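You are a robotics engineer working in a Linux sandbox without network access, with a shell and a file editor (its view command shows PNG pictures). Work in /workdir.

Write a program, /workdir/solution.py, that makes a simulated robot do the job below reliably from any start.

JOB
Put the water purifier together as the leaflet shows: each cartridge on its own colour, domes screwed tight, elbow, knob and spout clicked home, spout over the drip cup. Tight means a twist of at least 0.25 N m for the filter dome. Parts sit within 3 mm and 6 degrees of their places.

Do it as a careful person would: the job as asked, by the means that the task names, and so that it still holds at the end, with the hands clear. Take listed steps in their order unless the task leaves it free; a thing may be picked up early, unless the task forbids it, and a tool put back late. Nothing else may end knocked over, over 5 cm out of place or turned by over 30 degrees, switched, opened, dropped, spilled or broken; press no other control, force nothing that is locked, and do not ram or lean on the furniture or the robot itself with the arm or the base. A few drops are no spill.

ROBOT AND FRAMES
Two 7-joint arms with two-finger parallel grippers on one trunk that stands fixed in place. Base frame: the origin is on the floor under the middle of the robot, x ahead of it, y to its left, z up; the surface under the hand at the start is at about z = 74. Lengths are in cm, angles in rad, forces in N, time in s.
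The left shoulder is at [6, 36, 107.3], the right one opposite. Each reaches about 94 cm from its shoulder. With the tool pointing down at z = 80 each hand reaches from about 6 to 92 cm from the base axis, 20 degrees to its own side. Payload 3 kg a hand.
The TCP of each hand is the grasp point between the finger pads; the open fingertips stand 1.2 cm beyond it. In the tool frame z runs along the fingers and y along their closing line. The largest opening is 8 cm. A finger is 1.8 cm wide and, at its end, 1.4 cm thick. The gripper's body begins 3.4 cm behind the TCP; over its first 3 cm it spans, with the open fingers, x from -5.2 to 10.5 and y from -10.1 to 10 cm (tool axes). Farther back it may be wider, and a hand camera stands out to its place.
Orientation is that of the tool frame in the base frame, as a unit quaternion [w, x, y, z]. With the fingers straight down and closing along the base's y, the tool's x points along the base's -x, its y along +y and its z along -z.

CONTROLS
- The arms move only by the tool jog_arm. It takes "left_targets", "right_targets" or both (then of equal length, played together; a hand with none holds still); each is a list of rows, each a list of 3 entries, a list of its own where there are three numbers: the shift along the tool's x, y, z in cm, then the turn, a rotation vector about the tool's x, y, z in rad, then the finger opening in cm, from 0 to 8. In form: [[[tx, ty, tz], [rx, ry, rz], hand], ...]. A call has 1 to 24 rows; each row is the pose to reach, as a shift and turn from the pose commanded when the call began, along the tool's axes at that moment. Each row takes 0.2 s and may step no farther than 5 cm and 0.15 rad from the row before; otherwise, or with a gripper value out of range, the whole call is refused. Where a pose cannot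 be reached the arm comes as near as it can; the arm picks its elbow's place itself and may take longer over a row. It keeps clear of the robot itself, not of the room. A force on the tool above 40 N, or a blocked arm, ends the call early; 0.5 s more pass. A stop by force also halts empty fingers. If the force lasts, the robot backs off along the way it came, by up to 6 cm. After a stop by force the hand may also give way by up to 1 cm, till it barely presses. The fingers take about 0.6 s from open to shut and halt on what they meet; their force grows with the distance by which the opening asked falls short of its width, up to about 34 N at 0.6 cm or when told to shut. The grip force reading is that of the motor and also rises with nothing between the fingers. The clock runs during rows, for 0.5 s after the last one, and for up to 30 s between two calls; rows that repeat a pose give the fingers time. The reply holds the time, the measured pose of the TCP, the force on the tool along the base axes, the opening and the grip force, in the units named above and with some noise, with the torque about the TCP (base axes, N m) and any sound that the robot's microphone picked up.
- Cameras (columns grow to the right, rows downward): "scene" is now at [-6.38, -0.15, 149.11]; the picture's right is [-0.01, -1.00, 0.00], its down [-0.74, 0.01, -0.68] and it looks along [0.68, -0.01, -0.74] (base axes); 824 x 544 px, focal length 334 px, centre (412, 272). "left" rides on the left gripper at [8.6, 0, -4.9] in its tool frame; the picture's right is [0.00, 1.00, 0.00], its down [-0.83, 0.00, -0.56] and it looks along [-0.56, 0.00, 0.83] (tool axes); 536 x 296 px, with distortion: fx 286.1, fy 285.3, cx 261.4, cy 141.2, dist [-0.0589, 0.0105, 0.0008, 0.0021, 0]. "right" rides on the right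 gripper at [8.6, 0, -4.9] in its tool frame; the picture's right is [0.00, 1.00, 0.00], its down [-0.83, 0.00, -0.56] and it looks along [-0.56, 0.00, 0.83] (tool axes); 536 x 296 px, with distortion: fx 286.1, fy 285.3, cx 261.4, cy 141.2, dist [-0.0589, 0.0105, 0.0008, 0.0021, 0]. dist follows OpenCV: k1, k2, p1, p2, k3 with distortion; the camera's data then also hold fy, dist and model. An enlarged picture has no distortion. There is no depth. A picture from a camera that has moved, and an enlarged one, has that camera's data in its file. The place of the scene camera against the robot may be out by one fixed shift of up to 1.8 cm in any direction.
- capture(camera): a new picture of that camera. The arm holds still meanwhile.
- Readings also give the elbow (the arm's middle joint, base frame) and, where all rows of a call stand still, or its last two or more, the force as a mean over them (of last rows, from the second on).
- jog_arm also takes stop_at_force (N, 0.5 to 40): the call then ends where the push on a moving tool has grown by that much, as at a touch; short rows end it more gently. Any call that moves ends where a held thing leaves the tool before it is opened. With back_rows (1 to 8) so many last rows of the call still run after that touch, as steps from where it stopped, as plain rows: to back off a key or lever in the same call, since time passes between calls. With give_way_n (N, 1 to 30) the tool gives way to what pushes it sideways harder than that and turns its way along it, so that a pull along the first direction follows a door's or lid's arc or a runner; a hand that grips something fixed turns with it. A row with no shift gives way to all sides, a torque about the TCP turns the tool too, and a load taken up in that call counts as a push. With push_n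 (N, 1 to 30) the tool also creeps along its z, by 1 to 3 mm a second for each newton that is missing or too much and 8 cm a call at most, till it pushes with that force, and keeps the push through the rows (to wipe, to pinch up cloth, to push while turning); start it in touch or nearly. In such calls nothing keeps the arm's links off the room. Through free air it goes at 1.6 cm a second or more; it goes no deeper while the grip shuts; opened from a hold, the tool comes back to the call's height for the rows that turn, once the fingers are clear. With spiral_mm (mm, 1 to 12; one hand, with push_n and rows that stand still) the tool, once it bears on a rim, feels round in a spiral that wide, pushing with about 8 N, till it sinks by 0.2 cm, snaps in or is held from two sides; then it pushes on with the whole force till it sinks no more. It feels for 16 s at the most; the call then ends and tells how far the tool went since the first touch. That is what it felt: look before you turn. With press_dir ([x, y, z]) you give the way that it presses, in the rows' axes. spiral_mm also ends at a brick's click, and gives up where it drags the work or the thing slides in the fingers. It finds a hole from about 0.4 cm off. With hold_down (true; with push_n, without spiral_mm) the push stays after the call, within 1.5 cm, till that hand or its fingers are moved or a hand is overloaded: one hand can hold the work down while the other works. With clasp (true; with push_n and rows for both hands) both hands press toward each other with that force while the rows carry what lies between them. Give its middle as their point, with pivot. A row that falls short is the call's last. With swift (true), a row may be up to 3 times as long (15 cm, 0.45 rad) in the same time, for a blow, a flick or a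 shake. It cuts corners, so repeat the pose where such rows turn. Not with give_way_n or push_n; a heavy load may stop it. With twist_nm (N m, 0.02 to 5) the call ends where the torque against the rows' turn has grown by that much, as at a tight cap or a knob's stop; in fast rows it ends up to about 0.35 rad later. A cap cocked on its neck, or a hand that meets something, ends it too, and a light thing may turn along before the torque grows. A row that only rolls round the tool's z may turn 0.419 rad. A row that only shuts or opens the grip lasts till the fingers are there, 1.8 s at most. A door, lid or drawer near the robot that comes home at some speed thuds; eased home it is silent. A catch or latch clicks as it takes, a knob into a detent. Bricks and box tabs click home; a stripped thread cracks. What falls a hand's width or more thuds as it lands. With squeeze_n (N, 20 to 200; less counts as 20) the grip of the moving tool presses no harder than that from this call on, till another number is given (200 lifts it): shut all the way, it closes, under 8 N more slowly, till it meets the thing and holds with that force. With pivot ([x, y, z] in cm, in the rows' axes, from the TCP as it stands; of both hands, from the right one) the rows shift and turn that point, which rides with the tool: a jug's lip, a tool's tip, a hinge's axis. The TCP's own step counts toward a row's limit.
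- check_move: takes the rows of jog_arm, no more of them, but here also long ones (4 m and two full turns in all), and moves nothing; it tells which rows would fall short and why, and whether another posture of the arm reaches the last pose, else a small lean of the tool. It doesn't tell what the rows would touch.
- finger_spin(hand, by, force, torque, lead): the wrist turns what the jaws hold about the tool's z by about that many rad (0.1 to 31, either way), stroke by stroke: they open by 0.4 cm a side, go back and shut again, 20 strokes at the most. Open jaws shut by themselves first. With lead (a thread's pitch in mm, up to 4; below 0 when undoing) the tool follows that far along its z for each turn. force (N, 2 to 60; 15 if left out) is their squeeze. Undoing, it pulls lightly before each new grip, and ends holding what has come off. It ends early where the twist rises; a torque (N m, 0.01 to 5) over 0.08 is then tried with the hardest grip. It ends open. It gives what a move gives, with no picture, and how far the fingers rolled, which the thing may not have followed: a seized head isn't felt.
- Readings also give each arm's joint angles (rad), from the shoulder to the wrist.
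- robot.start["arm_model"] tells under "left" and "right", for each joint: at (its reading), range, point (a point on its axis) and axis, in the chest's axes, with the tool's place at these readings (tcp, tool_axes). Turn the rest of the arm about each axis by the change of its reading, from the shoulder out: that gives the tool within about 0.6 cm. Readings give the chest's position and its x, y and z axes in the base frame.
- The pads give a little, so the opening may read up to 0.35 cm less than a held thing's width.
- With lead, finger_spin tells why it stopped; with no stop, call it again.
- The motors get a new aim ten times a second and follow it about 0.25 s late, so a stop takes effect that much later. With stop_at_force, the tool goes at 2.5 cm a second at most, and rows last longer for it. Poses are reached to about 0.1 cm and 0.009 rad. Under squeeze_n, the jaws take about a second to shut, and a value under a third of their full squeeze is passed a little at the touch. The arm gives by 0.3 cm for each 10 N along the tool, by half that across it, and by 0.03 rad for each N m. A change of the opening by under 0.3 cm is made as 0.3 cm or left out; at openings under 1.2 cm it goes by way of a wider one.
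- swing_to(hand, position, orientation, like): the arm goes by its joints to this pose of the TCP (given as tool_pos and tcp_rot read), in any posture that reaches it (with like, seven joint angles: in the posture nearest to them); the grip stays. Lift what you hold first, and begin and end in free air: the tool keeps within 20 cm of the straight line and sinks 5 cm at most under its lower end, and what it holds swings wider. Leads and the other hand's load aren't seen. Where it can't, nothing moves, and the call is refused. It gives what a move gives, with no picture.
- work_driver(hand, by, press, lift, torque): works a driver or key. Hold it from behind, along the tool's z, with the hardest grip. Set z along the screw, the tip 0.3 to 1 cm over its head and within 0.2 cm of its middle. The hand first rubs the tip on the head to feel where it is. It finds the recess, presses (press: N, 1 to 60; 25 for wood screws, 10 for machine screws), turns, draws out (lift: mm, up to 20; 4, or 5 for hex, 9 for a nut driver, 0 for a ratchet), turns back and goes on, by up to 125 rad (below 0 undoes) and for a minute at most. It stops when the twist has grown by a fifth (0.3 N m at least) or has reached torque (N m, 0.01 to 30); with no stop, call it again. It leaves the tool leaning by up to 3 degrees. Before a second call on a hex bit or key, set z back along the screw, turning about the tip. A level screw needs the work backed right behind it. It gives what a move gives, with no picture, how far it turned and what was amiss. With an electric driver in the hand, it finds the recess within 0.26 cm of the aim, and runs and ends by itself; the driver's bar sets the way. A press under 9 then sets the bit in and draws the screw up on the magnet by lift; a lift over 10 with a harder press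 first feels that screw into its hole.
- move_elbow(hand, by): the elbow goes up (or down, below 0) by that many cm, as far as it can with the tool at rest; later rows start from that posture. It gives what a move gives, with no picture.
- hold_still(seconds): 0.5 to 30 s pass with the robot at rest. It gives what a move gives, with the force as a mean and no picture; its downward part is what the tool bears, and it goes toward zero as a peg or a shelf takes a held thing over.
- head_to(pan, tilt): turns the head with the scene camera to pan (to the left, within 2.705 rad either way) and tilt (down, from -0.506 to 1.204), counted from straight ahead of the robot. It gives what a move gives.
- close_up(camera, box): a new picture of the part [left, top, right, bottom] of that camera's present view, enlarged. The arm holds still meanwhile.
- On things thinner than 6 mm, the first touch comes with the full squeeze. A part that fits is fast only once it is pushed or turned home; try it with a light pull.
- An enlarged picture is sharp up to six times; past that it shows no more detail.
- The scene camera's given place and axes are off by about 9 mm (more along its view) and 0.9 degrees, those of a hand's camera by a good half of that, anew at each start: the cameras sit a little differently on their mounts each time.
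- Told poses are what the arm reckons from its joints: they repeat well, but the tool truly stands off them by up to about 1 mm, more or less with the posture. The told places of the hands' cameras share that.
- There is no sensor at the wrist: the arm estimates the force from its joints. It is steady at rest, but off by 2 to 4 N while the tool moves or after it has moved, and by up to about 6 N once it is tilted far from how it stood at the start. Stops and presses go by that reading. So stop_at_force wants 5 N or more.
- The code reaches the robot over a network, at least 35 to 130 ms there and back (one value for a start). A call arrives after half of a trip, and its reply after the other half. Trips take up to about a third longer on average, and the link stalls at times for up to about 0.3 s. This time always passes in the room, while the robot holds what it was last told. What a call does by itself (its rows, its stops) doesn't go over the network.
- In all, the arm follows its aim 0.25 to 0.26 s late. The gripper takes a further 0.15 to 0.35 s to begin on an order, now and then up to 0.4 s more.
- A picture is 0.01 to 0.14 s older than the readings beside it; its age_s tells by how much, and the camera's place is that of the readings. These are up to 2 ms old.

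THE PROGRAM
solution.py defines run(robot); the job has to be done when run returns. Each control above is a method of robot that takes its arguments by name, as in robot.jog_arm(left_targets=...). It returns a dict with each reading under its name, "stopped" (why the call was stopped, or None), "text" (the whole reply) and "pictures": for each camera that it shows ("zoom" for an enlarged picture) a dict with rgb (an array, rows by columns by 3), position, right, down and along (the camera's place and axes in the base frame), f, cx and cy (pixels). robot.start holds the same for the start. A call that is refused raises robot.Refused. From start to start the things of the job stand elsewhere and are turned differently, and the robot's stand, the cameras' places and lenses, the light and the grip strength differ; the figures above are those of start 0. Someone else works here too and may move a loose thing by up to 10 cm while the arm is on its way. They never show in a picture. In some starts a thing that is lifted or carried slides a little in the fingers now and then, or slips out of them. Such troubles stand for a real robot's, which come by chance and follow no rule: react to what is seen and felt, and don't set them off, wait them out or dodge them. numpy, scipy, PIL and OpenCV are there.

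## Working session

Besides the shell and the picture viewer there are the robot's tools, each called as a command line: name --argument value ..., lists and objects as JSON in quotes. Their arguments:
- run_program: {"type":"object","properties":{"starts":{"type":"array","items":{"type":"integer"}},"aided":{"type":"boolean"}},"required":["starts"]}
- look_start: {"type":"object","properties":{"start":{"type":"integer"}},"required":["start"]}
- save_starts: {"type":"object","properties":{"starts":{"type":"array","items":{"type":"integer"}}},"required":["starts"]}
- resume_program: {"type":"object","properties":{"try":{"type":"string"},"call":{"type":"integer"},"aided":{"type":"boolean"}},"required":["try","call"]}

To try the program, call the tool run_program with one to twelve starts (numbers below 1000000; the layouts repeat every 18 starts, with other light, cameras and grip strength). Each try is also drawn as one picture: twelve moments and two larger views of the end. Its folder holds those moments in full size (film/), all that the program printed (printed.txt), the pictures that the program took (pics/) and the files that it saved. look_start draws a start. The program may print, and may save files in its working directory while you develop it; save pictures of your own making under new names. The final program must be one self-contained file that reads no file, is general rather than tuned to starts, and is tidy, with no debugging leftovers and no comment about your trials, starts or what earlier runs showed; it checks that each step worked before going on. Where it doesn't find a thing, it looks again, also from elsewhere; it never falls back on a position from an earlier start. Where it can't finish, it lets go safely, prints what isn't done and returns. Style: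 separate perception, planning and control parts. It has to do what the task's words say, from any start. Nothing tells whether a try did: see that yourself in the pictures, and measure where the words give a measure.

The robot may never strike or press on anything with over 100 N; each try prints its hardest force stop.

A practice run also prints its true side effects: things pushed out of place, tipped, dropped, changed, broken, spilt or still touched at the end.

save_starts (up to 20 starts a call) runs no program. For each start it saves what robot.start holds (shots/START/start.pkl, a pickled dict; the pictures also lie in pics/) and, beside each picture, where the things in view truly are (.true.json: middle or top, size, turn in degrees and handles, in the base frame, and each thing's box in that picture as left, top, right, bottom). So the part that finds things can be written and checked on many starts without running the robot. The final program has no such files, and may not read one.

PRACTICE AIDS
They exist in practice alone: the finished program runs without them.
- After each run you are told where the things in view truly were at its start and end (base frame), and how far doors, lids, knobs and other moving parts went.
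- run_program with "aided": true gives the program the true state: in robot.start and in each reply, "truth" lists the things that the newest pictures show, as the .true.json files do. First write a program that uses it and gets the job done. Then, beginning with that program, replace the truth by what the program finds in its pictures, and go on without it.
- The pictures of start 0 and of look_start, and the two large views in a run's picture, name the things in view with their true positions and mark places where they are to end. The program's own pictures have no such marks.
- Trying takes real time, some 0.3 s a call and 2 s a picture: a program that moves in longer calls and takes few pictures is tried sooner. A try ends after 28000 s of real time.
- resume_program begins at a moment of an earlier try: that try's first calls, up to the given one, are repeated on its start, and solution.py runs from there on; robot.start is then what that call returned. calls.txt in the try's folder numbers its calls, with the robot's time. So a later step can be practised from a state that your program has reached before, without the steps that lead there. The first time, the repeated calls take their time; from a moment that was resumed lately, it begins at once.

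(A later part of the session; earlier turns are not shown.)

```bash
cd /workdir && cat src/a_maths.py src/b_shape.py src/c_parts.py
```

```text
import copy
import functools
import itertools
from collections import namedtuple

import cv2
import numpy as np
from scipy.spatial.transform import Rotation

# ======================================================================================
# Geometry helpers (lengths in cm, angles in rad, poses as 4 x 4 matrices)
# ======================================================================================

EX, EY, EZ = np.eye(3)
TABLE_Z = 74.0
HANDS = ("left", "right")


def norm(v):
    return np.sqrt(np.sum(np.square(v), axis=-1))


def unit(v):
    v = np.asarray(v, float)
    return v / np.maximum(norm(v), 1e-12)[..., None]


def turn(vectors):
    """Rotation matrices of rotation vectors."""
    vectors = np.array(vectors, float)
    return Rotation.from_rotvec(vectors.reshape(-1, 3)).as_matrix().reshape(vectors.shape + (3,))


def turn_vector(matrices):
    """Rotation vectors of rotation matrices."""
    matrices = np.array(matrices, float)
    return Rotation.from_matrix(matrices.reshape(-1, 3, 3)).as_rotvec().reshape(matrices.shape[:-1])


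def pose(place=(0, 0, 0), axes=np.eye(3)):
    place, axes = np.asarray(place, float), np.asarray(axes, float)
    out = np.zeros(np.broadcast_shapes(place.shape[:-1], axes.shape[:-2]) + (4, 4))
    out[..., :3, :3], out[..., :3, 3], out[..., 3, 3] = axes, place, 1.0
    return out


def spin(angle, axis=EZ):
    """Poses that only turn about an axis through the origin."""
    return pose(axes=turn(np.multiply.outer(angle, axis)))


def inverse(frame):
    back = np.swapaxes(frame[..., :3, :3], -1, -2)
    return pose(-(back @ frame[..., :3, 3:])[..., 0], back)


def apply(frame, points):
    """Points (n x 3) carried by one pose or by a stack of poses."""
    points = np.asarray(points, float)
    moved = points @ np.swapaxes(frame[..., :3, :3], -1, -2)
    return moved + (frame[..., :3, 3] if points.ndim == 1 else frame[..., None, :3, 3])


def frame_along(axis, origin=(0, 0, 0)):
    """A pose whose z runs along the axis."""
    z = unit(axis)
    x = unit(np.cross(EY if abs(z[1]) < 0.9 else EZ, z))
    return pose(origin, np.column_stack([x, np.cross(z, x), z]))


def nudged(frame, step, centre=None):
    """Poses after a shift (first three numbers) and a turn about the centre (last three)."""
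    step, centre = np.asarray(step, float), frame[..., :3, 3] if centre is None else centre
    rotation = turn(step[..., 3:])
    return pose(centre + step[..., :3] - (rotation @ centre[..., None])[..., 0], rotation) @ frame


def blend(start, end, shares):
    """Poses on the straight way between two poses."""
    shares = np.asarray(shares, float)[:, None]
    twist = turn_vector(end[:3, :3] @ start[:3, :3].T)
    return pose(start[:3, 3] + shares * (end[:3, 3] - start[:3, 3]), turn(shares * twist) @ start[:3, :3])


def unspun(frame, like):
    """The pose turned about its own z so that it comes nearest to the other."""
    twist = inverse(like) @ frame
    return frame @ spin(-np.arctan2(twist[1, 0] - twist[0, 1], twist[0, 0] + twist[1, 1]))


def angle_between(a, b):
    return np.arccos(np.clip(np.sum(unit(a) * unit(b), axis=-1), -1, 1))


def ramp(value, zero, one):
    """0 at the one bound, 1 at the other, straight in between."""
    return np.clip((value - zero) / (one - zero), 0, 1)
# ======================================================================================
# Shapes: turned solids and boxes, with what a camera sees of them
# ======================================================================================

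Solid = namedtuple("Solid", "frame half radius")      # a box; with a radius a cylinder along its z, or a ball
Template = namedtuple("Template", "points tangents colours")
EDGE_COUNT, SKIN_COUNT, HALO_COUNT = 80, 32, 24       # the points of a template, in this order
ROUND = 360                                           # the fold of a shape that is simply round
COLOURS = ("white", "black", "slate", "orange", "blue", "red", "deck", "wood", "metal", "glass", "felt", "table")


def cylinder(radius, low, high, frame=np.eye(4)):
    return Solid(frame @ pose((0, 0, (low + high) / 2)), np.array([0, 0, (high - low) / 2]), radius)


def cuboid(low, high, frame=np.eye(4)):
    low, high = np.asarray(low, float), np.asarray(high, float)
    return Solid(frame @ pose((low + high) / 2), (high - low) / 2, 0.0)


def ball(centre, radius):
    return Solid(pose(centre), np.zeros(3), radius)


def carried(frame, solids):
    return [solid._replace(frame=frame @ solid.frame) for solid in solids]


def distances(solid, points):
    """Signed distances of points from a solid."""
    if not solid.half[2]:
        return norm(points - solid.frame[:3, 3]) - solid.radius
    beyond = np.abs((points - solid.frame[:3, 3]) @ solid.frame[:3, :3]) - solid.half
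    x, y, z = beyond[..., 0], beyond[..., 1], beyond[..., 2]
    side = np.hypot(np.maximum(x, 0), np.maximum(y, 0)) + np.minimum(np.maximum(x, y), 0) - solid.radius
    return np.hypot(np.maximum(side, 0), np.maximum(z, 0)) + np.minimum(np.maximum(side, z), 0)


def hull_points(solid, spacing=2.5):
    """Points round the sides of a solid."""
    if solid.radius:
        angles = np.linspace(0, 2 * np.pi, 12 if solid.radius > 1 else 6, endpoint=False)
        around = solid.radius * np.column_stack([np.cos(angles), np.sin(angles)])
    else:
        around = solid.half[:2] * np.array([(1, 1), (1, -1), (-1, -1), (-1, 1)])
    levels = np.linspace(-solid.half[2], solid.half[2], int(2 * solid.half[2] / spacing) + 2)
    return apply(solid.frame, np.array([(x, y, z) for z in levels for x, y in around]))


def spread_over(count, total):
    return (np.arange(count) * total) // count


def evenly_seen(rows, eye, count):
    """So many of the rows, whose points lie as far apart as they can when seen from the eye, in order round it."""
    if not len(rows):
        return np.zeros((count, rows.shape[1]))
    rays = unit(rows[:, :3] - eye)
    closeness, chosen = np.full(len(rows), -1.0), []
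    for _ in range(min(count, len(rows))):
        chosen.append(closeness.argmin())
        closeness = np.maximum(closeness, rays @ rays[chosen[-1]])
    x, y, _ = ((rays[chosen] - rays[chosen].mean(0)) @ frame_along(rays.mean(0))[:3, :3]).T
    return rows[chosen][np.argsort(np.arctan2(y, x))][spread_over(count, len(chosen))]


class Shape:
    """A rigid body built of turned profiles and boxes, in its own frame."""

    def __init__(self, fold=1, blur=0.0):
        self.blur = blur                     # how far from its outline its edges may show, as on bright metal
        self.fold = fold                     # how often its looks repeat round its z
        self.cones = np.zeros((0, 11))       # origin, axis, r0, z0, r1, z1, opaque
        self.boxes = []
        self.edges = np.zeros((0, 7))        # point, tangent, whether it is sharp enough to measure by
        self.skin = np.zeros((0, 4))         # point, colour
        self.solids = []
        self.templates = {}

    def add_edges(self, points, tangents, sharp=True):
        self.edges = np.vstack([self.edges, np.column_stack([points, tangents, np.full(len(points), sharp)])])

    def add_skin(self, points, colour):
        if colour:
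            self.skin = np.vstack([self.skin, np.column_stack([points, np.full(len(points), COLOURS.index(colour))])])

    def circle(self, radius, z, frame=np.eye(4)):
        angles = np.linspace(0, 2 * np.pi, int(np.clip(radius * 20, 8, 48)), endpoint=False) + z
        outward = np.column_stack([np.cos(angles), np.sin(angles), 0 * angles])
        self.add_edges(apply(frame, radius * outward + z * EZ), np.cross(EZ, outward) @ frame[:3, :3].T)
        return self

    def lathe(self, profile, colour=None, frame=np.eye(4), soft=(), opaque=True):
        """Adds a profile of (radius, z) points; the corners listed in soft show no edge."""
        for index, (radius, z) in enumerate(profile):
            if radius > 0 and index not in soft:
                self.circle(radius, z, frame)
        for (r0, z0), (r1, z1) in zip(profile, profile[1:]):
            self.cones = np.vstack([self.cones, [*frame[:3, 3], *frame[:3, 2], r0, z0, r1, z1, opaque]])
            length = np.hypot(r1 - r0, z1 - z0)
            count = int(np.clip(3 * length * (r0 + r1), 6, 40))
            share, angles = np.linspace(0.2, 0.8, count), 2.4 * np.arange(count)
            radii = r0 + share * (r1 - r0)
            points = np.column_stack([radii * np.cos(angles), radii * np.sin(angles), z0 + share * (z1 - z0)])
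            self.add_skin(apply(frame, points), colour if length > 0.3 else None)
        return self

    def box(self, low, high, colour=None, sharp=True):
        """Adds a box that shows the edges of its top."""
        low, high = np.asarray(low, float), np.asarray(high, float)
        self.boxes.append((low, high))
        corners = np.array([(low[0], low[1], high[2]), (high[0], low[1], high[2]), high, (low[0], high[1], high[2])])
        for start, end in zip(corners, np.roll(corners, 1, 0)):
            count = max(int(norm(end - start) / 0.7), 1)
            shares = (np.arange(count)[:, None] + 0.5) / count
            self.add_edges(start + shares * (end - start), np.tile(unit(end - start), (count, 1)), sharp)
        xs, ys = (np.linspace(low[i], high[i], int((high[i] - low[i]) / 2) + 3)[1:-1] for i in (0, 1))
        self.add_skin(np.array([(x, y, high[2]) for x in xs for y in ys]), colour)
        self.solids.append(cuboid(low, high))
        return self

    def finish(self, *solids):
        """Completes the shape; the solids wrap it, for keeping clear of it."""
        self.solids += solids
        self.hull = np.vstack([hull_points(solid) for solid in self.solids])
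        self.centre = (self.hull.min(0) + self.hull.max(0)) / 2
        self.size = norm(self.hull - self.centre).max()
        volumes = [np.prod(solid.half + (solid.radius, solid.radius, 0)) for solid in self.solids]
        self.balance = np.average([solid.frame[:3, 3] for solid in self.solids], 0, volumes)
        return self

    def outline(self, eye):
        """The edges that show from the eye, with the limbs of the round parts."""
        edges = [self.edges]
        for cone in self.cones:
            origin, axis, (r0, z0, r1, z1) = cone[:3], cone[3:6], cone[6:10]
            if abs(z1 - z0) < 0.35:
                continue
            height = (eye - origin) @ axis
            radial = eye - origin - height * axis
            cosine = (r0 + (r1 - r0) * (height - z0) / (z1 - z0)) / max(norm(radial), 1e-6)
            if abs(cosine) > 0.95:
                continue
            count = int(np.clip(abs(z1 - z0) * norm(radial) / norm(eye - origin) / 0.2, 1, 20))
            shares = (np.arange(count)[:, None] + 0.5) / count
            for side in (-1, 1):
                out = cosine * unit(radial) + side * np.sqrt(1 - cosine ** 2) * np.cross(axis, unit(radial))
                start, end = origin + r0 * out + z0 * axis, origin + r1 * out + z1 * axis
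                edges.append(np.column_stack([start + shares * (end - start),
                                              np.tile([*unit(end - start), 1], (count, 1))]))
        edges = np.vstack(edges)
        return edges[~self.hides(edges[:, :3], eye)]

    def hides(self, points, eye, glass_too=False):
        """Which of the points the shape hides from the eye."""
        length, slack = norm(eye - points), 0.1
        rays = (eye - points) / length[:, None]
        hidden = np.zeros(len(points), bool)
        cones = self.cones[(self.cones[:, 10] > 0) | glass_too]
        with np.errstate(divide="ignore", invalid="ignore"):
            if len(cones):
                axis, (r0, z0, r1, z1) = cones[:, 3:6], cones[:, 6:10].T
                offset = points[:, None] - cones[:, :3]
                z, dz = np.einsum("psk,sk->ps", offset, axis), rays @ axis.T
                a, b = 1 - dz ** 2, np.einsum("psk,pk->ps", offset, rays) - z * dz
                c = np.einsum("psk,psk->ps", offset, offset) - z ** 2
                flat = np.abs(z1 - z0) < 1e-6
                t = (z0 - z) / dz
                reach = np.sqrt(np.maximum(a * t ** 2 + 2 * b * t + c, 0))
                hit = flat & (t > slack) & (t < length[:, None]) & ((reach - r0) * (reach - r1) < 0)
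                slope = (r1 - r0) / np.where(flat, 1, z1 - z0)
                radius = r0 + slope * (z - z0)
                a, b, c = a - (slope * dz) ** 2, b - radius * slope * dz, c - radius ** 2
                root = np.sqrt(b * b - a * c)
                for t in ((-b - root) / a, (-b + root) / a):
                    level = z + t * dz
                    hit |= ~flat & (t > slack) & (t < length[:, None]) & ((level - z0) * (level - z1) < 0)
                hidden |= hit.any(1)
            for low, high in self.boxes:
                first, second = (low - points) / rays, (high - points) / rays
                enter, leave = np.minimum(first, second).max(1), np.maximum(first, second).min(1)
                hidden |= (enter < leave) & (leave > slack) & (enter < length)
        return hidden

    def template(self, aspect):
        """Points on the edges, on the skin and just outside the shape, as seen from an aspect."""
        if aspect not in self.templates:
            rise, bearing, far = aspect // 1000 - 10, aspect // 10 % 100 - 20, aspect % 10
            rise = np.clip(rise * 0.2, -1.56, 1.56)
            bearing = bearing * 0.2 / max(np.cos(rise), 0.1)
            way = np.array([np.cos(rise) * np.cos(bearing), np.cos(rise) * np.sin(bearing), np.sin(rise)])
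            eye = self.centre + way * max(np.exp(0.6 * far), 1.5 * self.size)
            edges = self.outline(eye)
            skin = self.skin[~self.hides(self.skin[:, :3], eye)]
            across = unit(np.cross(edges[:, 3:6], eye - edges[:, :3])) * (0.3 + 0.03 * self.size)
            halo = np.vstack([edges[:, :3] + across, edges[:, :3] - across])
            halo = halo[~self.hides(2 * halo - eye, eye, glass_too=True)]
            edges, skin, halo = (evenly_seen(rows, eye, count)
                                 for rows, count in ((edges, EDGE_COUNT), (skin, SKIN_COUNT), (halo, HALO_COUNT)))
            nearest = norm(halo[:, None] - skin[:, :3]).argmin(1)
            self.templates[aspect] = Template(np.vstack([edges[:, :3], skin[:, :3], halo]).T.astype(np.float32),
                                              edges[:, 3:6].T.astype(np.float32),
                                              np.r_[skin[:, 3], skin[nearest, 3]].astype(int))
        return self.templates[aspect]

    def as_seen(self, poses, eye):
        """For each pose a template, and the pose that carries the template's points."""
        eyes = apply(inverse(poses), eye) - self.centre
        bearing, rise = np.arctan2(eyes[:, 1], eyes[:, 0]), np.round(np.arcsin(unit(eyes)[:, 2]) / 0.2)
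        repeats = np.round(bearing * self.fold / (2 * np.pi)) * 2 * np.pi / self.fold
        poses, bearing = poses @ spin(repeats), np.round((bearing - repeats) * np.maximum(np.cos(rise * 0.2), 0.1) / 0.2)
        far = np.clip(np.round(np.log(norm(eyes)) / 0.6), 4, 8)
        aspects, which = np.unique(((rise + 10) * 1000 + (bearing + 20) * 10 + far).astype(int), return_inverse=True)
        stacks = zip(*(self.template(int(aspect)) for aspect in aspects))
        return Template(*(np.stack(stack)[which] for stack in stacks)), poses
# ======================================================================================
# The kit: what its parts look like, how they come to rest and how they can be gripped
# ======================================================================================

# Places on the purifier's base, from the middle of its footprint: x to the right, y to the back.
DECK = 2.8
NECKS = [pose((x, 4.5, 4.6)) for x in (-10, 0, 10)]
ELBOW_SOCKET, SPOUT_SOCKET = pose((-11.5, -5.3, 4.2)), pose((11.5, -5.3, 4.2))
KNOB_STEM, CUP_RIM = pose((-4.5, -5.3, 3.2)), pose((4.0, -5.3, DECK))
PAINT_RADII = (3.1, 3.7)
RING_PLACES = [pose((x, 0, 1.5)) for x in (-7.5, 0, 7.5)]
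BOARD_HOLES = [pose((x, 0, 1.75)) for x in (14.8, 20.0, 25.2)]
BLOCK_HOLES = [pose((0, y, 2.17)) for y in (-3.35, 3.35)]
RING_RADIUS, RING_WALL = 2.55, 0.52
CARTRIDGE_HEIGHT, DOME_HEIGHT, CUP_HEIGHT, GRID_STEP = 8.5, 12.4, 1.8, 0.6
DOME_SINK, THREAD_LEAD_MM = 1.3, 3.0      # how far a dome screws down its neck, and the thread's pitch


def base_shape():
    shape = Shape(blur=0.15).box((-14.85, -9.35, 0), (14.85, 9.35, DECK), "deck", sharp=False)
    solids = [cuboid((-15, -9.5, 0), (15, 9.5, DECK - 0.2))]
    for neck in NECKS:
        for radius in PAINT_RADII:
            shape.circle(radius, -1.78, neck)
        shape.lathe([(2.27, -1.8), (2.27, -0.2), (2.1, 0), (0, 0)], None, neck, soft=(0, 1))
        shape.lathe([(0.55, 0), (0.55, 1.2), (0.3, 1.6), (0, 1.6)], None, neck, soft=(0, 1))
        solids += [cylinder(2.27, -1.8, 0, neck), cylinder(0.55, 0, 1.6, neck)]
    for socket in (ELBOW_SOCKET, SPOUT_SOCKET):
        shape.lathe([(1.2, -1.4), (1.2, 0), (0.85, 0), (0.62, -0.3), (0.62, -1.4)], None, socket, soft=(3, 4))
        solids.append(cylinder(1.2, -1.4, 0, socket))
    shape.lathe([(1.3, -0.4), (1.3, 0), (0.4, 0), (0.4, 0.9), (0.25, 1.1), (0, 1.1)], None, KNOB_STEM, soft=(2, 3))
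    shape.lathe([(3.2, 0), (3.2, 0.5), (3.0, 0.5), (2.8, 0)], None, CUP_RIM, soft=(0, 3))
    return shape.finish(*solids, cylinder(1.3, -0.4, 0, KNOB_STEM), cylinder(0.4, 0, 1.1, KNOB_STEM),
                        cylinder(3.2, 0, 0.5, CUP_RIM))


def holed(shape, holes):
    for hole in holes:
        shape.circle(0.65, 0, hole)
    return shape.finish()


def board_shape():
    shape = Shape().box((-11.2, -4, 0), (33.8, 4, 0.6), "wood").box((12.3, -2.5, 0), (27.6, 2.5, 1.75), "wood")
    for y in (-1.1, 1.1):
        shape.box((-10.7, y - 0.35, 0), (10.7, y + 0.35, 1.5))
    return holed(shape, BOARD_HOLES)


def ring_shape():
    angles = np.linspace(0, 2 * np.pi, 9)
    profile = [(RING_RADIUS + RING_WALL / 2 * np.cos(a), RING_WALL / 2 * (1 + np.sin(a))) for a in angles]
    shape = Shape(ROUND).lathe(profile, soft=(1, 2, 3, 5, 6, 7, 8))
    around = np.linspace(0, 2 * np.pi, SKIN_COUNT, endpoint=False)
    shape.add_skin(RING_RADIUS * np.column_stack([np.cos(around), np.sin(around), 0 * around]) + 0.5 * EZ, "black")
    return shape.finish(cylinder(RING_RADIUS + RING_WALL / 2, 0, RING_WALL))


def cartridge_shape(end_colour, side_colour):
    top = CARTRIDGE_HEIGHT
    shape = Shape(ROUND).lathe([(1.85, 0), (1.85, top - 0.1)], side_colour, soft=(1,))
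    shape.lathe([(1.85, top - 0.1), (1.77, top), (0.78, top)], end_colour, soft=(0,))
    shape.lathe([(1.85, 0), (0.78, 0)], end_colour, soft=(0,))
    shape.lathe([(0.78, top), (0.62, top - 0.25), (0.62, 0.25), (0.78, 0)], soft=(0, 1, 2, 3))
    return shape.finish(cylinder(1.85, 0, top))


def stopper_shape():
    profile = [(0, -1), (0.4, -1), (0.56, -0.8), (0.56, 0), (1.5, 0), (1.5, 0.4), (0.65, 0.4), (0.65, 1.5),
               (0.52, 1.65), (0, 1.65)]
    return Shape(ROUND).lathe(profile, "blue", soft=(2, 7)).finish(
        cylinder(0.45, -1, 0), cylinder(1.5, 0, 0.4), cylinder(0.62, 0.4, 1.62))


def dome_shape():
    shape = Shape(ROUND).lathe([(2.3, 1.8), (2.3, 0), (2.79, 0), (2.79, 1.8), (2.3, 1.8)], "white", soft=(4,))
    shape.lathe([(2.5, 1.8), (2.5, 9.86)], "glass", soft=(0, 1), opaque=False)
    shape.lathe([(0, 9.86), (2.71, 9.86), (2.71, 12.0), (2.41, DOME_HEIGHT), (0, DOME_HEIGHT)], "white", soft=(2,))
    return shape.finish(cylinder(2.77, 0, DOME_HEIGHT))


def knob_shape():
    shape = Shape(ROUND).lathe([(0.42, 1.2), (0.42, 0), (1.46, 0), (1.46, 1.75), (1.17, 1.95), (0, 1.95)], "red",
                              soft=(0, 3))
    return shape.finish(cylinder(1.46, 0, 1.95))


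def elbow_shape():
    outlet = frame_along(EX, (0, 0, 2.2))
    shape = Shape().lathe([(0, -1.2), (0.45, -1.2), (0.59, -0.9), (0.59, 0), (1.05, 0), (1.05, 3.03), (0.8, 3.3),
                           (0, 3.3)], "blue", soft=(2,))
    shape.lathe([(0.8, 0.7), (0.8, 2.4), (0.67, 2.4)], "blue", outlet, soft=(0, 2))
    shape.lathe([(0.67, 2.4), (0.67, 2.8), (0, 2.8)], "white", outlet, soft=(0,))
    return shape.finish(cylinder(0.55, -1.2, 0), cylinder(1.05, 0, 3.3), cylinder(0.78, 0, 2.8, outlet))


def cup_shape():
    profile = [(0, 0), (2.7, 0), (2.7, CUP_HEIGHT), (2.4, CUP_HEIGHT), (2.4, 0.4), (0, 0.4)]
    return Shape(ROUND).lathe(profile, "slate").finish(cylinder(2.7, 0, CUP_HEIGHT))


def grid_shape():
    profile = [(0, 0), (2.3, 0), (2.3, GRID_STEP), (2.7, GRID_STEP), (2.7, 0.9), (0.6, 0.9), (0.6, 2.0), (0.48, 2.15),
               (0, 2.15)]
    shape = Shape(12).lathe(profile, "metal", soft=(1, 2, 5, 6))
    for frame, z in itertools.product(spin(np.arange(12) * np.pi / 6), (0, 0.9)):
        shape.circle(0.22, z, frame @ pose((1.47, 0, 0)))
    return shape.finish(cylinder(2.3, 0, GRID_STEP), cylinder(2.7, GRID_STEP, 0.9), cylinder(0.6, 0.9, 2.15))


def spout_shape():
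    shape = Shape(blur=0.3).lathe([(0, -1.2), (0.4, -1.2), (0.55, -0.9), (0.55, 0), (2.1, 0), (2.1, 0.32), (1.15, 0.32),
                           (1.15, 2.23), (0.9, 2.43), (0, 2.43)], "metal", soft=(2, 3, 6, 7))
    rise = [(1.95 * (1 - np.cos(a)), 0, 8.55 + 1.95 * np.sin(a)) for a in np.radians([0, 30, 60, 90])]
    fall = [(6.26 + 1.24 * np.sin(a), 0, 9.26 + 1.24 * np.cos(a)) for a in np.radians([0, 45, 90])]
    line = np.array([(0, 0, 2.43), *rise, *fall, (7.5, 0, 8.15)])
    solids = [cylinder(0.5, -1.2, 0), cylinder(2.1, 0, 0.32), cylinder(1.15, 0.32, 2.43)]
    for index, (start, end) in enumerate(zip(line, line[1:])):
        frame, length = frame_along(end - start, start), norm(end - start)
        shape.lathe([(0.45, 0), (0.45, length)], "metal", frame, soft=(0,) if index == len(line) - 2 else (0, 1))
        solids.append(cylinder(0.45, 0, length, frame))
    return shape.finish(*solids)


# A grip: the tool's pose on the part, the width held, the opening to come and go with, how far the hand
# backs off along its fingers before it rises, how much it is disliked, and whether it may put the part home.
Grip = namedtuple("Grip", "frame width opening back cost final")
DOWN = pose(axes=np.diag([-1.0, 1.0, -1.0]))


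def grip(height, lean, width, room, final=False, cost=0.0, out=0.0, side=0.0, bearing=0, back=0.0):
    """A grip across the part's axis. The hand leans from that axis by so many degrees, below 0 with its camera under."""
    frame = spin(np.radians(bearing)) @ pose((out * np.sign(lean), side, height)) @ spin(np.radians(lean), EY) @ DOWN
    return Grip(frame, width, min(width + room, 8.0), back, cost, final)


def top_grips(heights, width, room, most=25):
    """Grips from above; heights gives the TCP's height for each lean."""
    return [grip(height, sign * lean, width, room, lean <= most)
            for lean, height in heights.items() for sign in ((1, -1) if lean else (1,))]


def side_grips(height, leans, width, room, **rest):
    return [grip(height, sign * lean, width, room, **rest) for lean in leans for sign in (1, -1)]


def lying_grips(rest, point, across, width, height):
    """Grips from above, only for moving a part that lies so: across a point of it, with the TCP that high over it."""
    side = unit((rest[:3, :3] @ across) * (1, 1, 0))
    place = inverse(rest) @ pose(apply(rest, np.array(point, float)), np.column_stack([np.cross(side, EZ), side, EZ]))
    grips = [grip(height + 0.008 * abs(lean), lean, width, 1.3, cost=1.5, bearing=bearing)
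             for bearing in (0, 180) for lean in (0, -22, 25, 45)]
    return [each._replace(frame=place @ each.frame) for each in grips]


def tilted(degrees, axis=EY):
    return spin(np.radians(degrees), axis)


class Kind:
    """A kind of part: its shape, the ways it lies on a flat top, and its grips."""

    def __init__(self, name, shape, rests=(np.eye(4),), grips=(), squeeze=20, usual=1, flops=(), plug=False,
                 reversible=False, slack=0.0):
        self.name, self.shape, self.grips, self.squeeze = name, shape, list(grips), squeeze
        self.slack = slack                                                # how far the fingers may graze its support
        self.plug = plug                                                  # it can stand in a hole
        self.rests = [self.grounded(rest) for rest in rests]
        self.usual_rests = self.rests[:usual]                             # the others come about only by a fall
        self.flops = [(self.grounded(rest), self.rests[index]) for rest, index in flops]   # let go so, it falls so
        self.symmetries = spin(np.arange(24 if shape.fold > 1 else 1) * np.pi / 12)
        if reversible:
            self.symmetries = np.vstack([self.symmetries, pose(2 * shape.centre) @ tilted(180) @ self.symmetries])

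    def grounded(self, rest):
        """The pose moved so that the part's middle is over the origin and its lowest point at height 0."""
        return pose((*-apply(rest, self.shape.centre)[:2], -apply(rest, self.shape.hull)[:, 2].min())) @ rest

    def headings(self, rest, step):
        """The turns about the vertical that make a rest pose look different."""
        fold = self.shape.fold if abs(rest[2, 2]) > 0.999 else 1
        return spin(np.arange(0, 2 * np.pi / fold - 1e-6, step))


def cartridge_kind(colour, side_colour):
    grips = top_grips({0: 7.3, 20: 7.3}, 3.7, 2.0) + side_grips(6.6, (45, 60, 90), 3.7, 2.0, cost=0.3)
    return Kind(f"{colour} cartridge", cartridge_shape(colour, side_colour), [tilted(0), tilted(90)], grips,
                reversible=True)


def elbow_grips():
    grips = []
    for (bearing, side), shy in itertools.product(((90, -0.875), (-90, 0.875)), (0, 0.3)):
        place = dict(width=3.85, room=1.4, bearing=bearing, side=side)
        grips += [grip(2.6, 0, final=True, **place)] * (not shy)
        grips += [grip(2.3, lean, out=0.7 + shy, final=lean in (-38, -45), cost=0.5 + 3 * shy, **place)
                  for lean in (65, 45, -38, -45, -55)]
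        grips += [grip(2.2, lean, out=0.6 + shy, cost=3 * shy, **place) for lean in (90, -90, 115, -70)]
    for lying in ELBOW_RESTS:
        grips += lying_grips(lying, (2.15, 0, 2.2), EZ, 1.6, 0.35) + lying_grips(lying, (0, 0, 0.35), EX, 2.1, 0.35)
        grips += lying_grips(lying, (0, 0, 1.05), EZ, 4.5, 0.35)
    return grips


def spout_grips():
    grips = []
    for bearing in (0, 180):
        grips.append(Grip(pose((0.3, 0, 9.3)) @ tilted(bearing, EZ) @ DOWN, 0.9, 3.0, 0.0, 0.0, True))
        grips += [grip(4.6, lean, 0.9, 2.2, out=0.3, bearing=bearing + 90, back=4.0)
                  for lean in (-45, -55, -65, 70, 100, -100, 125)]
    for lying in SPOUT_RESTS:
        grips += lying_grips(lying, (3.4, 0, 10.5), EZ, 0.9, 0.9) + lying_grips(lying, (0, 0, 7.2), EX, 0.9, 0.5)
        grips += lying_grips(lying, (0, 0, 1.45), EX, 2.3, 0.1)
    return grips


def neck_grips():
    grips = [grip(0.1, lean, 4.5, 2.0, bearing=bearing) for bearing in range(0, 360, 30) for lean in (0, -20, 20)]
    return [each._replace(frame=neck @ each.frame) for neck in NECKS for each in grips]


ELBOW_RESTS = [tilted(90 * side, EX) @ tilted(-5 * side, EZ) for side in (1, -1)]
SPOUT_RESTS = [tilted(99, EX), tilted(-99, EX)]
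BASE = Kind("purifier base", base_shape(), squeeze=200, grips=neck_grips())
BOARD = Kind("board", board_shape())
BLOCK = Kind("block", holed(Shape().box((-4, -5.5, 0), (4, 5.5, 2.17), "wood"), BLOCK_HOLES))
LEAFLET = Kind("leaflet", Shape().box((-21, 0, -0.3), (21, 30, 0), "white").finish(), [tilted(60, EX)])
RING = Kind("sealing ring", ring_shape(), squeeze=200, slack=0.6,
            grips=[grip(1.27, 0, 0.45, 0.85, final=True, side=side) for side in (RING_RADIUS, -RING_RADIUS)])
CARTRIDGES = {colour: cartridge_kind(colour, side)
              for colour, side in (("white", "felt"), ("black", "black"), ("orange", "orange"))}
STOPPER = Kind("stopper", stopper_shape(), [tilted(0), tilted(43), tilted(127), tilted(180)],
               top_grips({0: 1.75, 20: 1.98, 40: 2.0}, 1.3, 1.5, most=40)
               + side_grips(0.2, (82, 97, 112, 135), 3.0, 1.6, out=0.35, cost=0.5),
               squeeze=200, usual=3, flops=[(tilted(62), 1)])
DOME = Kind("filter dome", dome_shape(), [tilted(0), tilted(90.3), tilted(180)],
            top_grips({0: 11.1, 20: 11.1}, 5.4, 2.0, most=0) + side_grips(10.9, (35, 45, 60), 5.4, 2.0)
            + side_grips(6.0, (65, 90, 115, 130), 5.0, 2.2, cost=0.5) + side_grips(1.2, (135,), 5.6, 2.0, cost=0.5)
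            + side_grips(10.9, (75, 90, 115), 5.4, 1.6, cost=1.5) + side_grips(1.0, (65, 90, 115), 5.6, 1.6, cost=1.5)
            + side_grips(3.5, (90,), 5.0, 1.6, cost=1.0) + side_grips(8.3, (90,), 5.0, 1.6, cost=1.0),
            squeeze=200, usual=2)
KNOB = Kind("knob", knob_shape(), [tilted(0), tilted(90), tilted(180)],
            top_grips({0: 1.45, 12: 1.6, 25: 1.7, 45: 1.7}, 2.9, 1.6)
            + [grip(2.25, lean, 2.9, 1.4, cost=2.0, out=0.5) for lean in (0, -15, -25)]
            + side_grips(0.9, (60, 90), 2.9, 1.6, out=0.2, cost=0.5) + side_grips(0.3, (135,), 2.9, 1.6, cost=0.5),
            squeeze=200)
ELBOW = Kind("hose elbow", elbow_shape(), ELBOW_RESTS, elbow_grips(), squeeze=200, usual=2, plug=True)
CUP = Kind("drip cup", cup_shape(), [tilted(0), tilted(90), tilted(180)],
           top_grips({0: 1.95, 12: 2.1, 25: 2.2, 45: 1.7}, 5.4, 1.6) + side_grips(0.1, (135,), 5.4, 1.6, cost=0.5))
GRID = Kind("drip grid", grid_shape(), [tilted(0), tilted(151)],
            top_grips({0: 2.25, 12: 2.4, 25: 2.5, 45: 2.55}, 1.2, 1.8)
            + side_grips(0.5, (105, 120), 5.4, 1.6, out=0.3, cost=0.5), squeeze=200, flops=[(tilted(62), 0)])
SPOUT = Kind("spout", spout_shape(), SPOUT_RESTS, spout_grips(), squeeze=200, usual=2, plug=True)
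KIT = [*CARTRIDGES.values(), *[DOME] * 3, *[RING] * 3, ELBOW, *[STOPPER] * 3, KNOB, CUP, GRID, SPOUT]
```

```bash
cd /workdir && cat src/d_view.py src/e_fit.py
```

```text
# ======================================================================================
# Perception: pictures
# ======================================================================================

DEPTH_STEP = 4          # pixels to a cell of a view's depth map
DECK_TONE = (0.72, -0.58, 0.13)
EDGE_WAYS = 8           # directions that edges are sorted into


def tones_of(rgb):
    """Brightness, warmth and greenness of colours; light and exposure only shift them."""
    red, green, blue = np.moveaxis(np.log(np.asarray(rgb, np.float32) + 6), -1, 0)
    return np.stack([(red + green + blue) / 3, red - blue, green - 0.7 * red - 0.3 * blue], -1)


class Camera:
    """What has been learnt about one camera: how it sits on its mount and how it tints the table."""

    def __init__(self, shift=0.5, tilt=0.01):
        self.mount_error, self.mount_spread = np.eye(4), np.repeat([shift, tilt], 3)
        self.table_tone = None


class View:
    """One picture, with its camera's pose and the robot's body as it stood then."""

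    def __init__(self, picture, camera, body=()):
        self.camera = camera
        self.rgb = np.asarray(picture["rgb"])
        self.height, self.width = self.rgb.shape[:2]
        self.f, self.middle = picture["f"], np.array([picture["cx"], picture["cy"]]) - 0.5
        axes = np.column_stack([picture["right"], picture["down"], picture["along"]])
        self.told = pose(picture["position"], turn(turn_vector(axes)))
        smooth = cv2.GaussianBlur(self.rgb.astype(np.float32), (0, 0), 0.9)
        self.contrast = np.log(smooth + 0.25 * smooth.mean() + 4)
        self.tones = tones_of(smooth)
        self.depth = np.full((self.height // DEPTH_STEP + 1, self.width // DEPTH_STEP + 1), np.inf, np.float32)
        self.edge_maps, self.layers = {}, {}
        self.table_tone = self.gauged_tone()
        self.body_depth = self.depth.copy()
        self.body_depth, self.layers = self.cover(body).depth.copy(), {}

    def gauged_tone(self):
        """The tone that the table has at this picture's exposure."""
        tones, known = self.tones[::6, ::6].reshape(-1, 3), self.camera.table_tone
        if known is None:
            return None
        for offset, least in (((0, 0, 0), 0.03), (DECK_TONE, 0.05)):
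            alike = np.all(np.abs(tones - known - offset)[:, 1:] < (0.16, 0.03), 1)
            if alike.mean() > least:
                return np.float32([np.median(tones[alike, 0]) - offset[0], *known[1:]])
        return np.float32([tones[:, 0].mean() - 0.2, *known[1:]])

    def learn_table_tone(self, points):
        """Takes the commonest tone at the points for the table's."""
        tones, seen = self.tones_at(points)
        tones = tones[seen][spread_over(600, seen.sum())]
        alike = np.all(np.abs(tones[:, None] - tones) < (0.4, 0.12, 0.025), -1)
        self.table_tone = self.camera.table_tone = np.median(tones[alike[alike.sum(1).argmax()]], 0)

    @property
    def frame(self):
        return self.told @ self.camera.mount_error

    @property
    def eye(self):
        return self.frame[:3, 3]

    def scale_at(self, point):
        """Pixels to the centimetre."""
        return self.f / max(apply(inverse(self.frame), point)[2], 1.0)

    def project(self, points):
        """Pixels and depths of points."""
        local = apply(inverse(self.frame), points)
        depth = np.maximum(local[..., 2], 1e-3)
        return local[..., :2] / depth[..., None] * self.f + self.middle, depth

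    def cells(self, pixels, depth, slack=0.7):
        """Rows and columns of pixels, and whether a point at that depth shows there."""
        column, row = (np.clip(pixels[..., i] + 0.5, 0, top - 1).astype(np.int32)
                       for i, top in enumerate((self.width, self.height)))
        inside = (column > 1) & (column < self.width - 2) & (row > 1) & (row < self.height - 2) & (depth > 1)
        return row, column, inside & (depth < self.depth[row // DEPTH_STEP, column // DEPTH_STEP] + slack)

    def shows(self, points):
        return self.cells(*self.project(points))[2]

    def tones_at(self, points):
        """The tones where the points lie in the picture, and which of the points show."""
        row, column, seen = self.cells(*self.project(points))
        return self.tones[row, column], seen

    def edges(self):
        """For each pixel how clear an edge runs through it (0 to 255), and twice the angle across it."""
        stretch, shear = np.zeros((2, self.height, self.width), np.float32)
        for channel in cv2.split(self.contrast):
            across, down = (cv2.Sobel(channel, cv2.CV_32F, *order, scale=1 / 8) for order in ((1, 0), (0, 1)))
            stretch += across * across - down * down
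            shear += 2 * across * down
        strength = np.sqrt(np.hypot(stretch, shear))
        crest = strength >= 0.8 * cv2.dilate(strength, np.ones((3, 3), np.uint8))
        return (ramp(strength, 0.02, 0.07) * crest * 255).astype(np.uint8), np.arctan2(shear, stretch)

    def edge_map(self, reach):
        """For each direction and pixel, how clear an edge runs that way within so many pixels."""
        reach = int(np.clip(2 ** np.round(np.log2(max(reach, 1))), 1, 16))
        if reach not in self.edge_maps:
            clear, angle = self.edges
            disc = cv2.getStructuringElement(cv2.MORPH_ELLIPSE, (2 * (reach // 2) + 1,) * 2)
            maps = []
            for way in np.float32(np.arange(EDGE_WAYS) * 2 * np.pi / EDGE_WAYS):
                along = (clear * ramp(-np.cos(angle - way), 0.45, 0.85)).astype(np.uint8)
                near = cv2.dilate(along, disc)
                maps.append(cv2.addWeighted(cv2.blur(near, (reach // 2 * 2 + 1,) * 2), 0.7,
                                            cv2.blur(cv2.dilate(near, disc, iterations=2), (3, 3)), 0.3, 0))
            self.edge_maps[reach] = np.stack(maps)
        return self.edge_maps[reach]

    def layer(self, solid):
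        """The window of the depth map that a solid covers, and its depths there."""
        local = inverse(solid.frame) @ self.frame
        key = np.round(np.r_[local[:3].ravel(), solid.half], 3).tobytes()
        if key not in self.layers:
            axes = 2 if solid.half[2] else 3
            half = solid.half + solid.radius * (np.arange(3) < axes)
            pixels, depth = self.project(apply(solid.frame, half * np.array(list(itertools.product((-1, 1), repeat=3)))))
            limit = self.depth.shape[::-1]
            low, high = (np.clip(ends, 0, limit).astype(int)
                         for ends in (pixels.min(0) / DEPTH_STEP - 1, pixels.max(0) / DEPTH_STEP + 2))
            high = high if depth.max() > 0.01 else low
            u, v = np.meshgrid(*((np.arange(low[i], high[i]) * DEPTH_STEP + 1.5 - self.middle[i]) / self.f for i in (0, 1)))
            eye, rays = local[:3, 3], np.stack([u, v, np.ones_like(u)], -1) @ local[:3, :3].T + 1e-9
            first, second = (-half - eye) / rays, (half - eye) / rays
            enter, leave = np.minimum(first, second).max(-1), np.maximum(first, second).min(-1)
            if solid.radius:
                a, b = np.sum(rays[..., :axes] ** 2, -1), rays[..., :axes] @ eye[:axes]
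                root = np.sqrt(np.maximum(b * b - a * (eye[:axes] @ eye[:axes] - solid.radius ** 2), 0))
                enter, leave = np.maximum(enter, (-b - root) / a), np.minimum(leave, (-b + root) / a)
            self.layers[key] = (np.s_[low[1]:high[1], low[0]:high[0]],
                                np.where((enter < leave) & (enter > 0), enter, np.inf).astype(np.float32))
        return self.layers[key]

    def cover(self, solids=(), claimed=()):
        """From now on the robot and the solids hide what lies behind them, and claimed solids all that overlaps them."""
        self.depth[:] = self.body_depth
        for solid in solids:
            window, depths = self.layer(solid)
            np.minimum(self.depth[window], depths, out=self.depth[window])
        for solid in claimed:
            window, depths = self.layer(solid)
            self.depth[window][np.isfinite(depths)] = 0
        return self


def stitched(whole, tiles):
    """Enlarged pictures of one view joined into one, each brought to the exposure of the whole."""
    zoom = tiles[0]["f"] / whole["f"]
    corners = np.array([[-tile["cx"], -tile["cy"]] for tile in tiles])
    origin = corners.min(0)
    width, height = (corners.max(0) - origin).astype(int) + tiles[0]["rgb"].shape[1::-1]

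    def warped(picture, scale, border):
        shift = -origin - scale * np.array([picture["cx"], picture["cy"]]) + (scale - 1) / 2
        matrix = np.column_stack([np.eye(2) * scale, shift])
        return cv2.warpAffine(np.asarray(picture["rgb"]), matrix, (width, height), borderMode=border)

    joined = warped(whole, zoom, cv2.BORDER_REPLICATE)
    reference = joined.copy()
    for tile, corner in zip(tiles, corners):
        left, top = np.ceil(corner - origin).astype(int) + 2
        window = np.s_[top:top + tile["rgb"].shape[0] - 5, left:left + tile["rgb"].shape[1] - 5]
        part = warped(tile, tile["f"] / tiles[0]["f"], cv2.BORDER_REPLICATE)[window]
        gain = np.median((reference[window][::5, ::5].sum(-1) + 1.0) / (part[::5, ::5].sum(-1) + 1.0))
        joined[window] = cv2.convertScaleAbs(part, alpha=gain)
    return dict(tiles[0], rgb=joined, cx=-origin[0], cy=-origin[1])
# ======================================================================================
# Perception: matching shapes to pictures
# ======================================================================================

# Lowest and highest brightness, warmth and greenness of each colour, counted from the table's.
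TONE_RANGES = {
    "white": ((0.25, -0.6, 0.06), (3.0, -0.1, 0.2)),
    "black": ((-5.0, -0.7, 0.04), (-0.42, 0.15, 0.2)),
    "slate": ((-5.0, -0.7, 0.04), (0.3, 0.15, 0.2)),
    "orange": ((-2.0, 0.5, -0.22), (1.0, 3.0, 0.04)),
    "blue": ((-2.0, -4.0, 0.08), (0.7, -0.9, 1.0)),
    "red": ((-2.0, 0.3, -1.0), (0.7, 2.0, -0.26)),
    "deck": ((0.3, -0.8, 0.08), (1.2, -0.48, 0.2)),
    "wood": ((-0.1, 0.0, 0.055), (0.7, 0.6, 0.13)),
    "metal": ((-2.0, -0.6, 0.08), (2.0, 0.3, 0.3)),
    "glass": ((-0.6, -0.65, 0.06), (0.5, -0.15, 0.25)),
    "felt": ((-0.2, -0.35, 0.06), (0.6, 0.05, 0.15)),
    "table": ((-0.9, -0.2, -0.05), (0.35, 0.3, 0.025)),
}
TONE_LOW, TONE_HIGH = (np.array([TONE_RANGES[colour][end] for colour in COLOURS], np.float32) for end in (0, 1))
SHEEN = np.float32([{"metal": 0.7, "glass": 0.5, "white": 0.2}.get(colour, 0) for colour in COLOURS])   # takes any tone
TONE_SLACK = np.array([0.25, 0.12, 0.035], np.float32)

GROUPS = np.r_[np.arange(0, EDGE_COUNT + 1, 16), EDGE_COUNT + SKIN_COUNT, EDGE_COUNT + SKIN_COUNT + HALO_COUNT]

Match = namedtuple("Match", "pose score share")       # share: how much of the shape was in sight
Sightings = namedtuple("Sightings", "view points planes weights")
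RANDOM = np.random.default_rng(0)


def likeness(view, tones, colours):
    """How well tones from the view fit colours (given by their numbers), from 0 to 1."""
    tones = tones - view.table_tone
    outside = np.maximum(TONE_LOW[colours] - tones, tones - TONE_HIGH[colours]) / TONE_SLACK
    return np.clip(1 - np.maximum(np.maximum(outside[..., 0], outside[..., 1]), outside[..., 2]), 0, 1)


def evidence(shape, poses, view, tolerance):
    """For each pose the support by each sector of the edges, by skin and by halo, and the share of each that is in sight."""
    template, poses = shape.as_seen(poses, view.eye)
    local = (inverse(view.frame) @ poses).astype(np.float32)
    points = local[:, :3, :3] @ template.points + local[:, :3, 3:]
    tangents = local[:, :3, :3] @ template.tangents
    depth = np.maximum(points[:, 2], 1e-3)
    flat = points[:, :2] / depth[:, None]
    row, column, seen = view.cells(np.moveaxis(flat, 1, 2) * np.float32(view.f) + view.middle.astype(np.float32), depth)
    run = tangents[:, :2] - flat[:, :, :EDGE_COUNT] * tangents[:, 2:]
    way = np.round(np.arctan2(run[:, 1], run[:, 0]) * (EDGE_WAYS / np.pi)).astype(np.int32) % EDGE_WAYS
    edges = view.edge_map(np.hypot(tolerance, shape.blur) * view.f / np.median(local[:, 2, 3].clip(5)))
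    support = np.empty(seen.shape, np.float32)
    support[:, :EDGE_COUNT] = edges[way, row[:, :EDGE_COUNT], column[:, :EDGE_COUNT]] / np.float32(255)
    support[:, EDGE_COUNT:] = likeness(view, view.tones[row[:, EDGE_COUNT:], column[:, EDGE_COUNT:]], template.colours)
    support[:, EDGE_COUNT:] = np.maximum(np.abs(support[:, EDGE_COUNT:] - (np.arange(SKIN_COUNT + HALO_COUNT) >= SKIN_COUNT)),
                                         SHEEN[template.colours])
    return np.stack([np.add.reduceat(values, GROUPS[:-1], 1, np.float32) / np.diff(GROUPS) for values in (support * seen, seen)])


def scores(shape, poses, views, tolerance):
    """How well each pose fits the views (0 to 1), and how much of the shape the best view has in sight."""
    total, share = np.zeros((2, len(poses), len(GROUPS) - 1)), np.zeros(len(poses))
    for view, start in itertools.product(views, range(0, len(poses), 2000)):
        some = np.s_[start:start + 2000]
        found = evidence(shape, poses[some], view, tolerance)
        total[:, some] += found
        share[some] = np.maximum(share[some], found[1, :, :-2].mean(1))
    doubt = 0.08 * len(views) + 0.3 * (1 - share[:, None])
    *sectors, skin, halo = ((total[0] + doubt * (0.3, 0.3, 0.3, 0.3, 0.3, 0.4, 0.7)) / (total[1] + doubt)).T
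    edges = np.exp(np.mean(np.log(np.add(sectors, 0.03)), 0)) - 0.03
    return edges * (0.15 + 0.85 * skin) * (0.6 + 0.4 * halo), share


def distinct(shape, poses, values, count, apart):
    """The best poses that differ from each other by that much at some point of the shape."""
    probes = shape.centre + shape.size * np.array([EZ, -EZ] + ([] if shape.fold > 1 else [EX]))
    order = np.argsort(-values)
    marks, chosen = apply(poses[order], probes), []
    while len(order) and len(chosen) < count:
        chosen.append(order[0])
        keep = norm(marks - marks[0]).max(1) > apart
        order, marks = order[keep], marks[keep]
    return poses[chosen]


def climb(shape, poses, views, spread, tolerances, crowd=100):
    """Improves each pose by sampling round it; the spread gives shifts and turns along the base's axes."""
    spread = np.asarray(spread, float)
    centres = apply(poses, shape.centre)[:, None]
    mean, sigma = np.zeros((len(poses), 1, 6)), np.tile(spread, (len(poses), 1, 1))
    rows, best = np.arange(len(poses))[:, None], np.zeros((len(poses), 1, 6))
    for tolerance in tolerances:
        steps = np.concatenate([best, mean, mean + sigma * RANDOM.normal(size=(len(poses), crowd, 6))], 1)
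        tried = nudged(poses[:, None], steps, centres)
        values = scores(shape, tried.reshape(-1, 4, 4), views, tolerance)[0]
        values = values.reshape(steps.shape[:2]) * (1 - 0.004 * np.sum((steps / (spread + 1e-9)) ** 2, -1))
        order = np.argsort(-values, 1)
        elite = steps[rows, order[:, :crowd // 10]]
        best, mean = elite[:, :1], elite.mean(1, keepdims=True)
        sigma = 0.75 * elite.std(1, keepdims=True) + 0.2 * sigma
    return tried[rows[:, 0], order[:, 0]]


def sightings(shape, frame, view, reach):
    """Finds the shape's edges in the view, within reach of where the pose puts them."""
    edges = shape.outline(apply(inverse(frame), view.eye))
    edges = edges[(edges[:, 6] > 0) & view.shows(apply(frame, edges[:, :3]))]
    if len(edges) < 6:
        return Sightings(view, np.zeros((0, 3)), np.zeros((0, 3)), np.zeros(0))
    pixels, depth = view.project(apply(frame, edges[:, :3]))
    along = unit(view.project(apply(frame, edges[:, :3] + 0.01 * edges[:, 3:6]))[0] - pixels)
    across, scale = along[:, ::-1] * (1, -1), view.f / np.median(depth)
    span = max(2.0, reach * scale)
    offsets, profile = np.arange(-span - 1, span + 1.01, 0.5), 0
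    for shift in (-2, -1, 0, 1, 2):
        grid = (pixels[:, None] + offsets[:, None] * across[:, None] + shift * along[:, None]).astype(np.float32)
        profile += cv2.remap(view.contrast, grid[..., 0], grid[..., 1], cv2.INTER_LINEAR, None, cv2.BORDER_REPLICATE)
    slope = norm(profile[:, 2:] - profile[:, :-2]) / 5
    before, crest, after = slope[:, :-2], slope[:, 1:-1], slope[:, 2:]
    merit = np.sqrt(crest) * np.exp(-(offsets[2:-2] / span) ** 2) * ((crest >= after) & (crest > before))
    pick = np.arange(len(edges)), merit.argmax(1)
    fine = 0.25 * (before - after)[pick] / np.minimum((before - 2 * crest + after)[pick], -1e-9)
    found = pixels + (offsets[2:-2][pick[1]] + np.clip(fine, -0.5, 0.5))[:, None] * across
    planes = unit(np.cross(np.column_stack([(found - view.middle) / view.f, np.ones(len(found))]),
                           np.column_stack([along, np.zeros(len(found))])))
    weights = ramp(crest[pick], 0.012, 0.05) * (merit[pick] > 0)
    return Sightings(view, edges[:, :3], planes, weights / (0.02 + 0.6 / scale) ** 2 * min(1, 50 / len(edges)))


def misses(frame, seen):
    """By how many cm the shape's edges miss the edges that were seen."""
    return np.sum(apply(inverse(seen.view.frame) @ frame, seen.points) * seen.planes, -1)


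def offset_of(frame, reference, centre):
    """The shift of the centre and the turn that lead from the reference to the pose."""
    return np.r_[apply(frame, centre) - apply(reference, centre), turn_vector(frame[:3, :3] @ reference[:3, :3].T)]


def adjust(shape, frame, all_seen, prior, spread, tolerance, camera=None):
    """The pose that best explains the sightings; with a camera, its mount's error is found as well."""
    stiffness = 1 / np.maximum(np.r_[spread, camera.mount_spread if camera else np.zeros(6)], 1e-5) ** 2
    for softness in (3, 2, 1, 1):
        centre = apply(frame, shape.centre)
        drift = offset_of(camera.mount_error, np.eye(4), np.zeros(3)) if camera else np.zeros(6)
        normal, pull = np.diag(stiffness), -stiffness * np.r_[offset_of(frame, prior, shape.centre), drift]
        for seen in all_seen:
            points, planes = apply(frame, seen.points), seen.planes @ seen.view.frame[:3, :3].T
            told_points, told_planes = (vectors @ seen.view.told[:3, :3] for vectors in (points - seen.view.eye, planes))
            mine = seen.view.camera is camera
            rows = np.hstack([planes, np.cross(points - centre, planes),
                              -told_planes * mine, -np.cross(told_points, told_planes) * mine])
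            miss = misses(frame, seen)
            weights = seen.weights / (1 + (miss / (softness * max(tolerance, 0.7 / seen.view.scale_at(centre)))) ** 2) ** 2
            normal, pull = normal + rows.T @ (rows * weights[:, None]), pull - rows.T @ (weights * miss)
        step = np.linalg.solve(normal, pull)
        frame = nudged(frame, step[:6], centre)
        if camera:
            camera.mount_error = nudged(camera.mount_error, step[6:])
    return frame


def refine(shape, frame, views, spread, prior=None, reaches=(0.25, 0.15, 0.08, 0.06), camera=None):
    """Fits the pose finely to the edges in the views; it may stray from the prior by about the spread."""
    prior = frame if prior is None else prior
    for reach in reaches:
        all_seen = [sightings(shape, frame, view, reach) for view in views]
        frame = adjust(shape, frame, all_seen, prior, spread, reach / 3, camera)
    return frame


def snugness(shape, frame, views):
    """The share of the shape's edges that lie right on an edge in the views."""
    hits = []
    for view in views:
        seen = sightings(shape, frame, view, 0.25)
        tolerance = max(0.05 + shape.blur / 4, 0.8 / view.scale_at(frame[:3, 3]))
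        hits += list((np.abs(misses(frame, seen)) < tolerance) & (seen.weights > 0))
    return np.mean(hits or [0])


def judged(shape, frame, views, tolerance=0.1):
    score, share = scores(shape, frame[None], views, tolerance)
    return Match(frame, float(score[0]), float(share[0]))


def best_fit(shape, guesses, views, spread, count=4):
    """The best match that grows from the best few of the guesses, which may be off by the spread."""
    coarse = max(1.2 * spread[0], 0.15)
    values = scores(shape, guesses, views, coarse)[0]
    tolerances = np.geomspace(coarse, 0.12, 5 if coarse < 0.6 else 7)
    starts = climb(shape, distinct(shape, guesses, values, count, 0.6 + 0.1 * shape.size), views, spread, tolerances)
    values = scores(shape, starts, views, 0.12)[0]
    fits = [refine(shape, start, views, 1.5 * np.asarray(spread)) for start in starts[values >= 0.8 * values.max()]]
    return max((judged(shape, frame, views) for frame in fits), key=lambda match: match.score)
```

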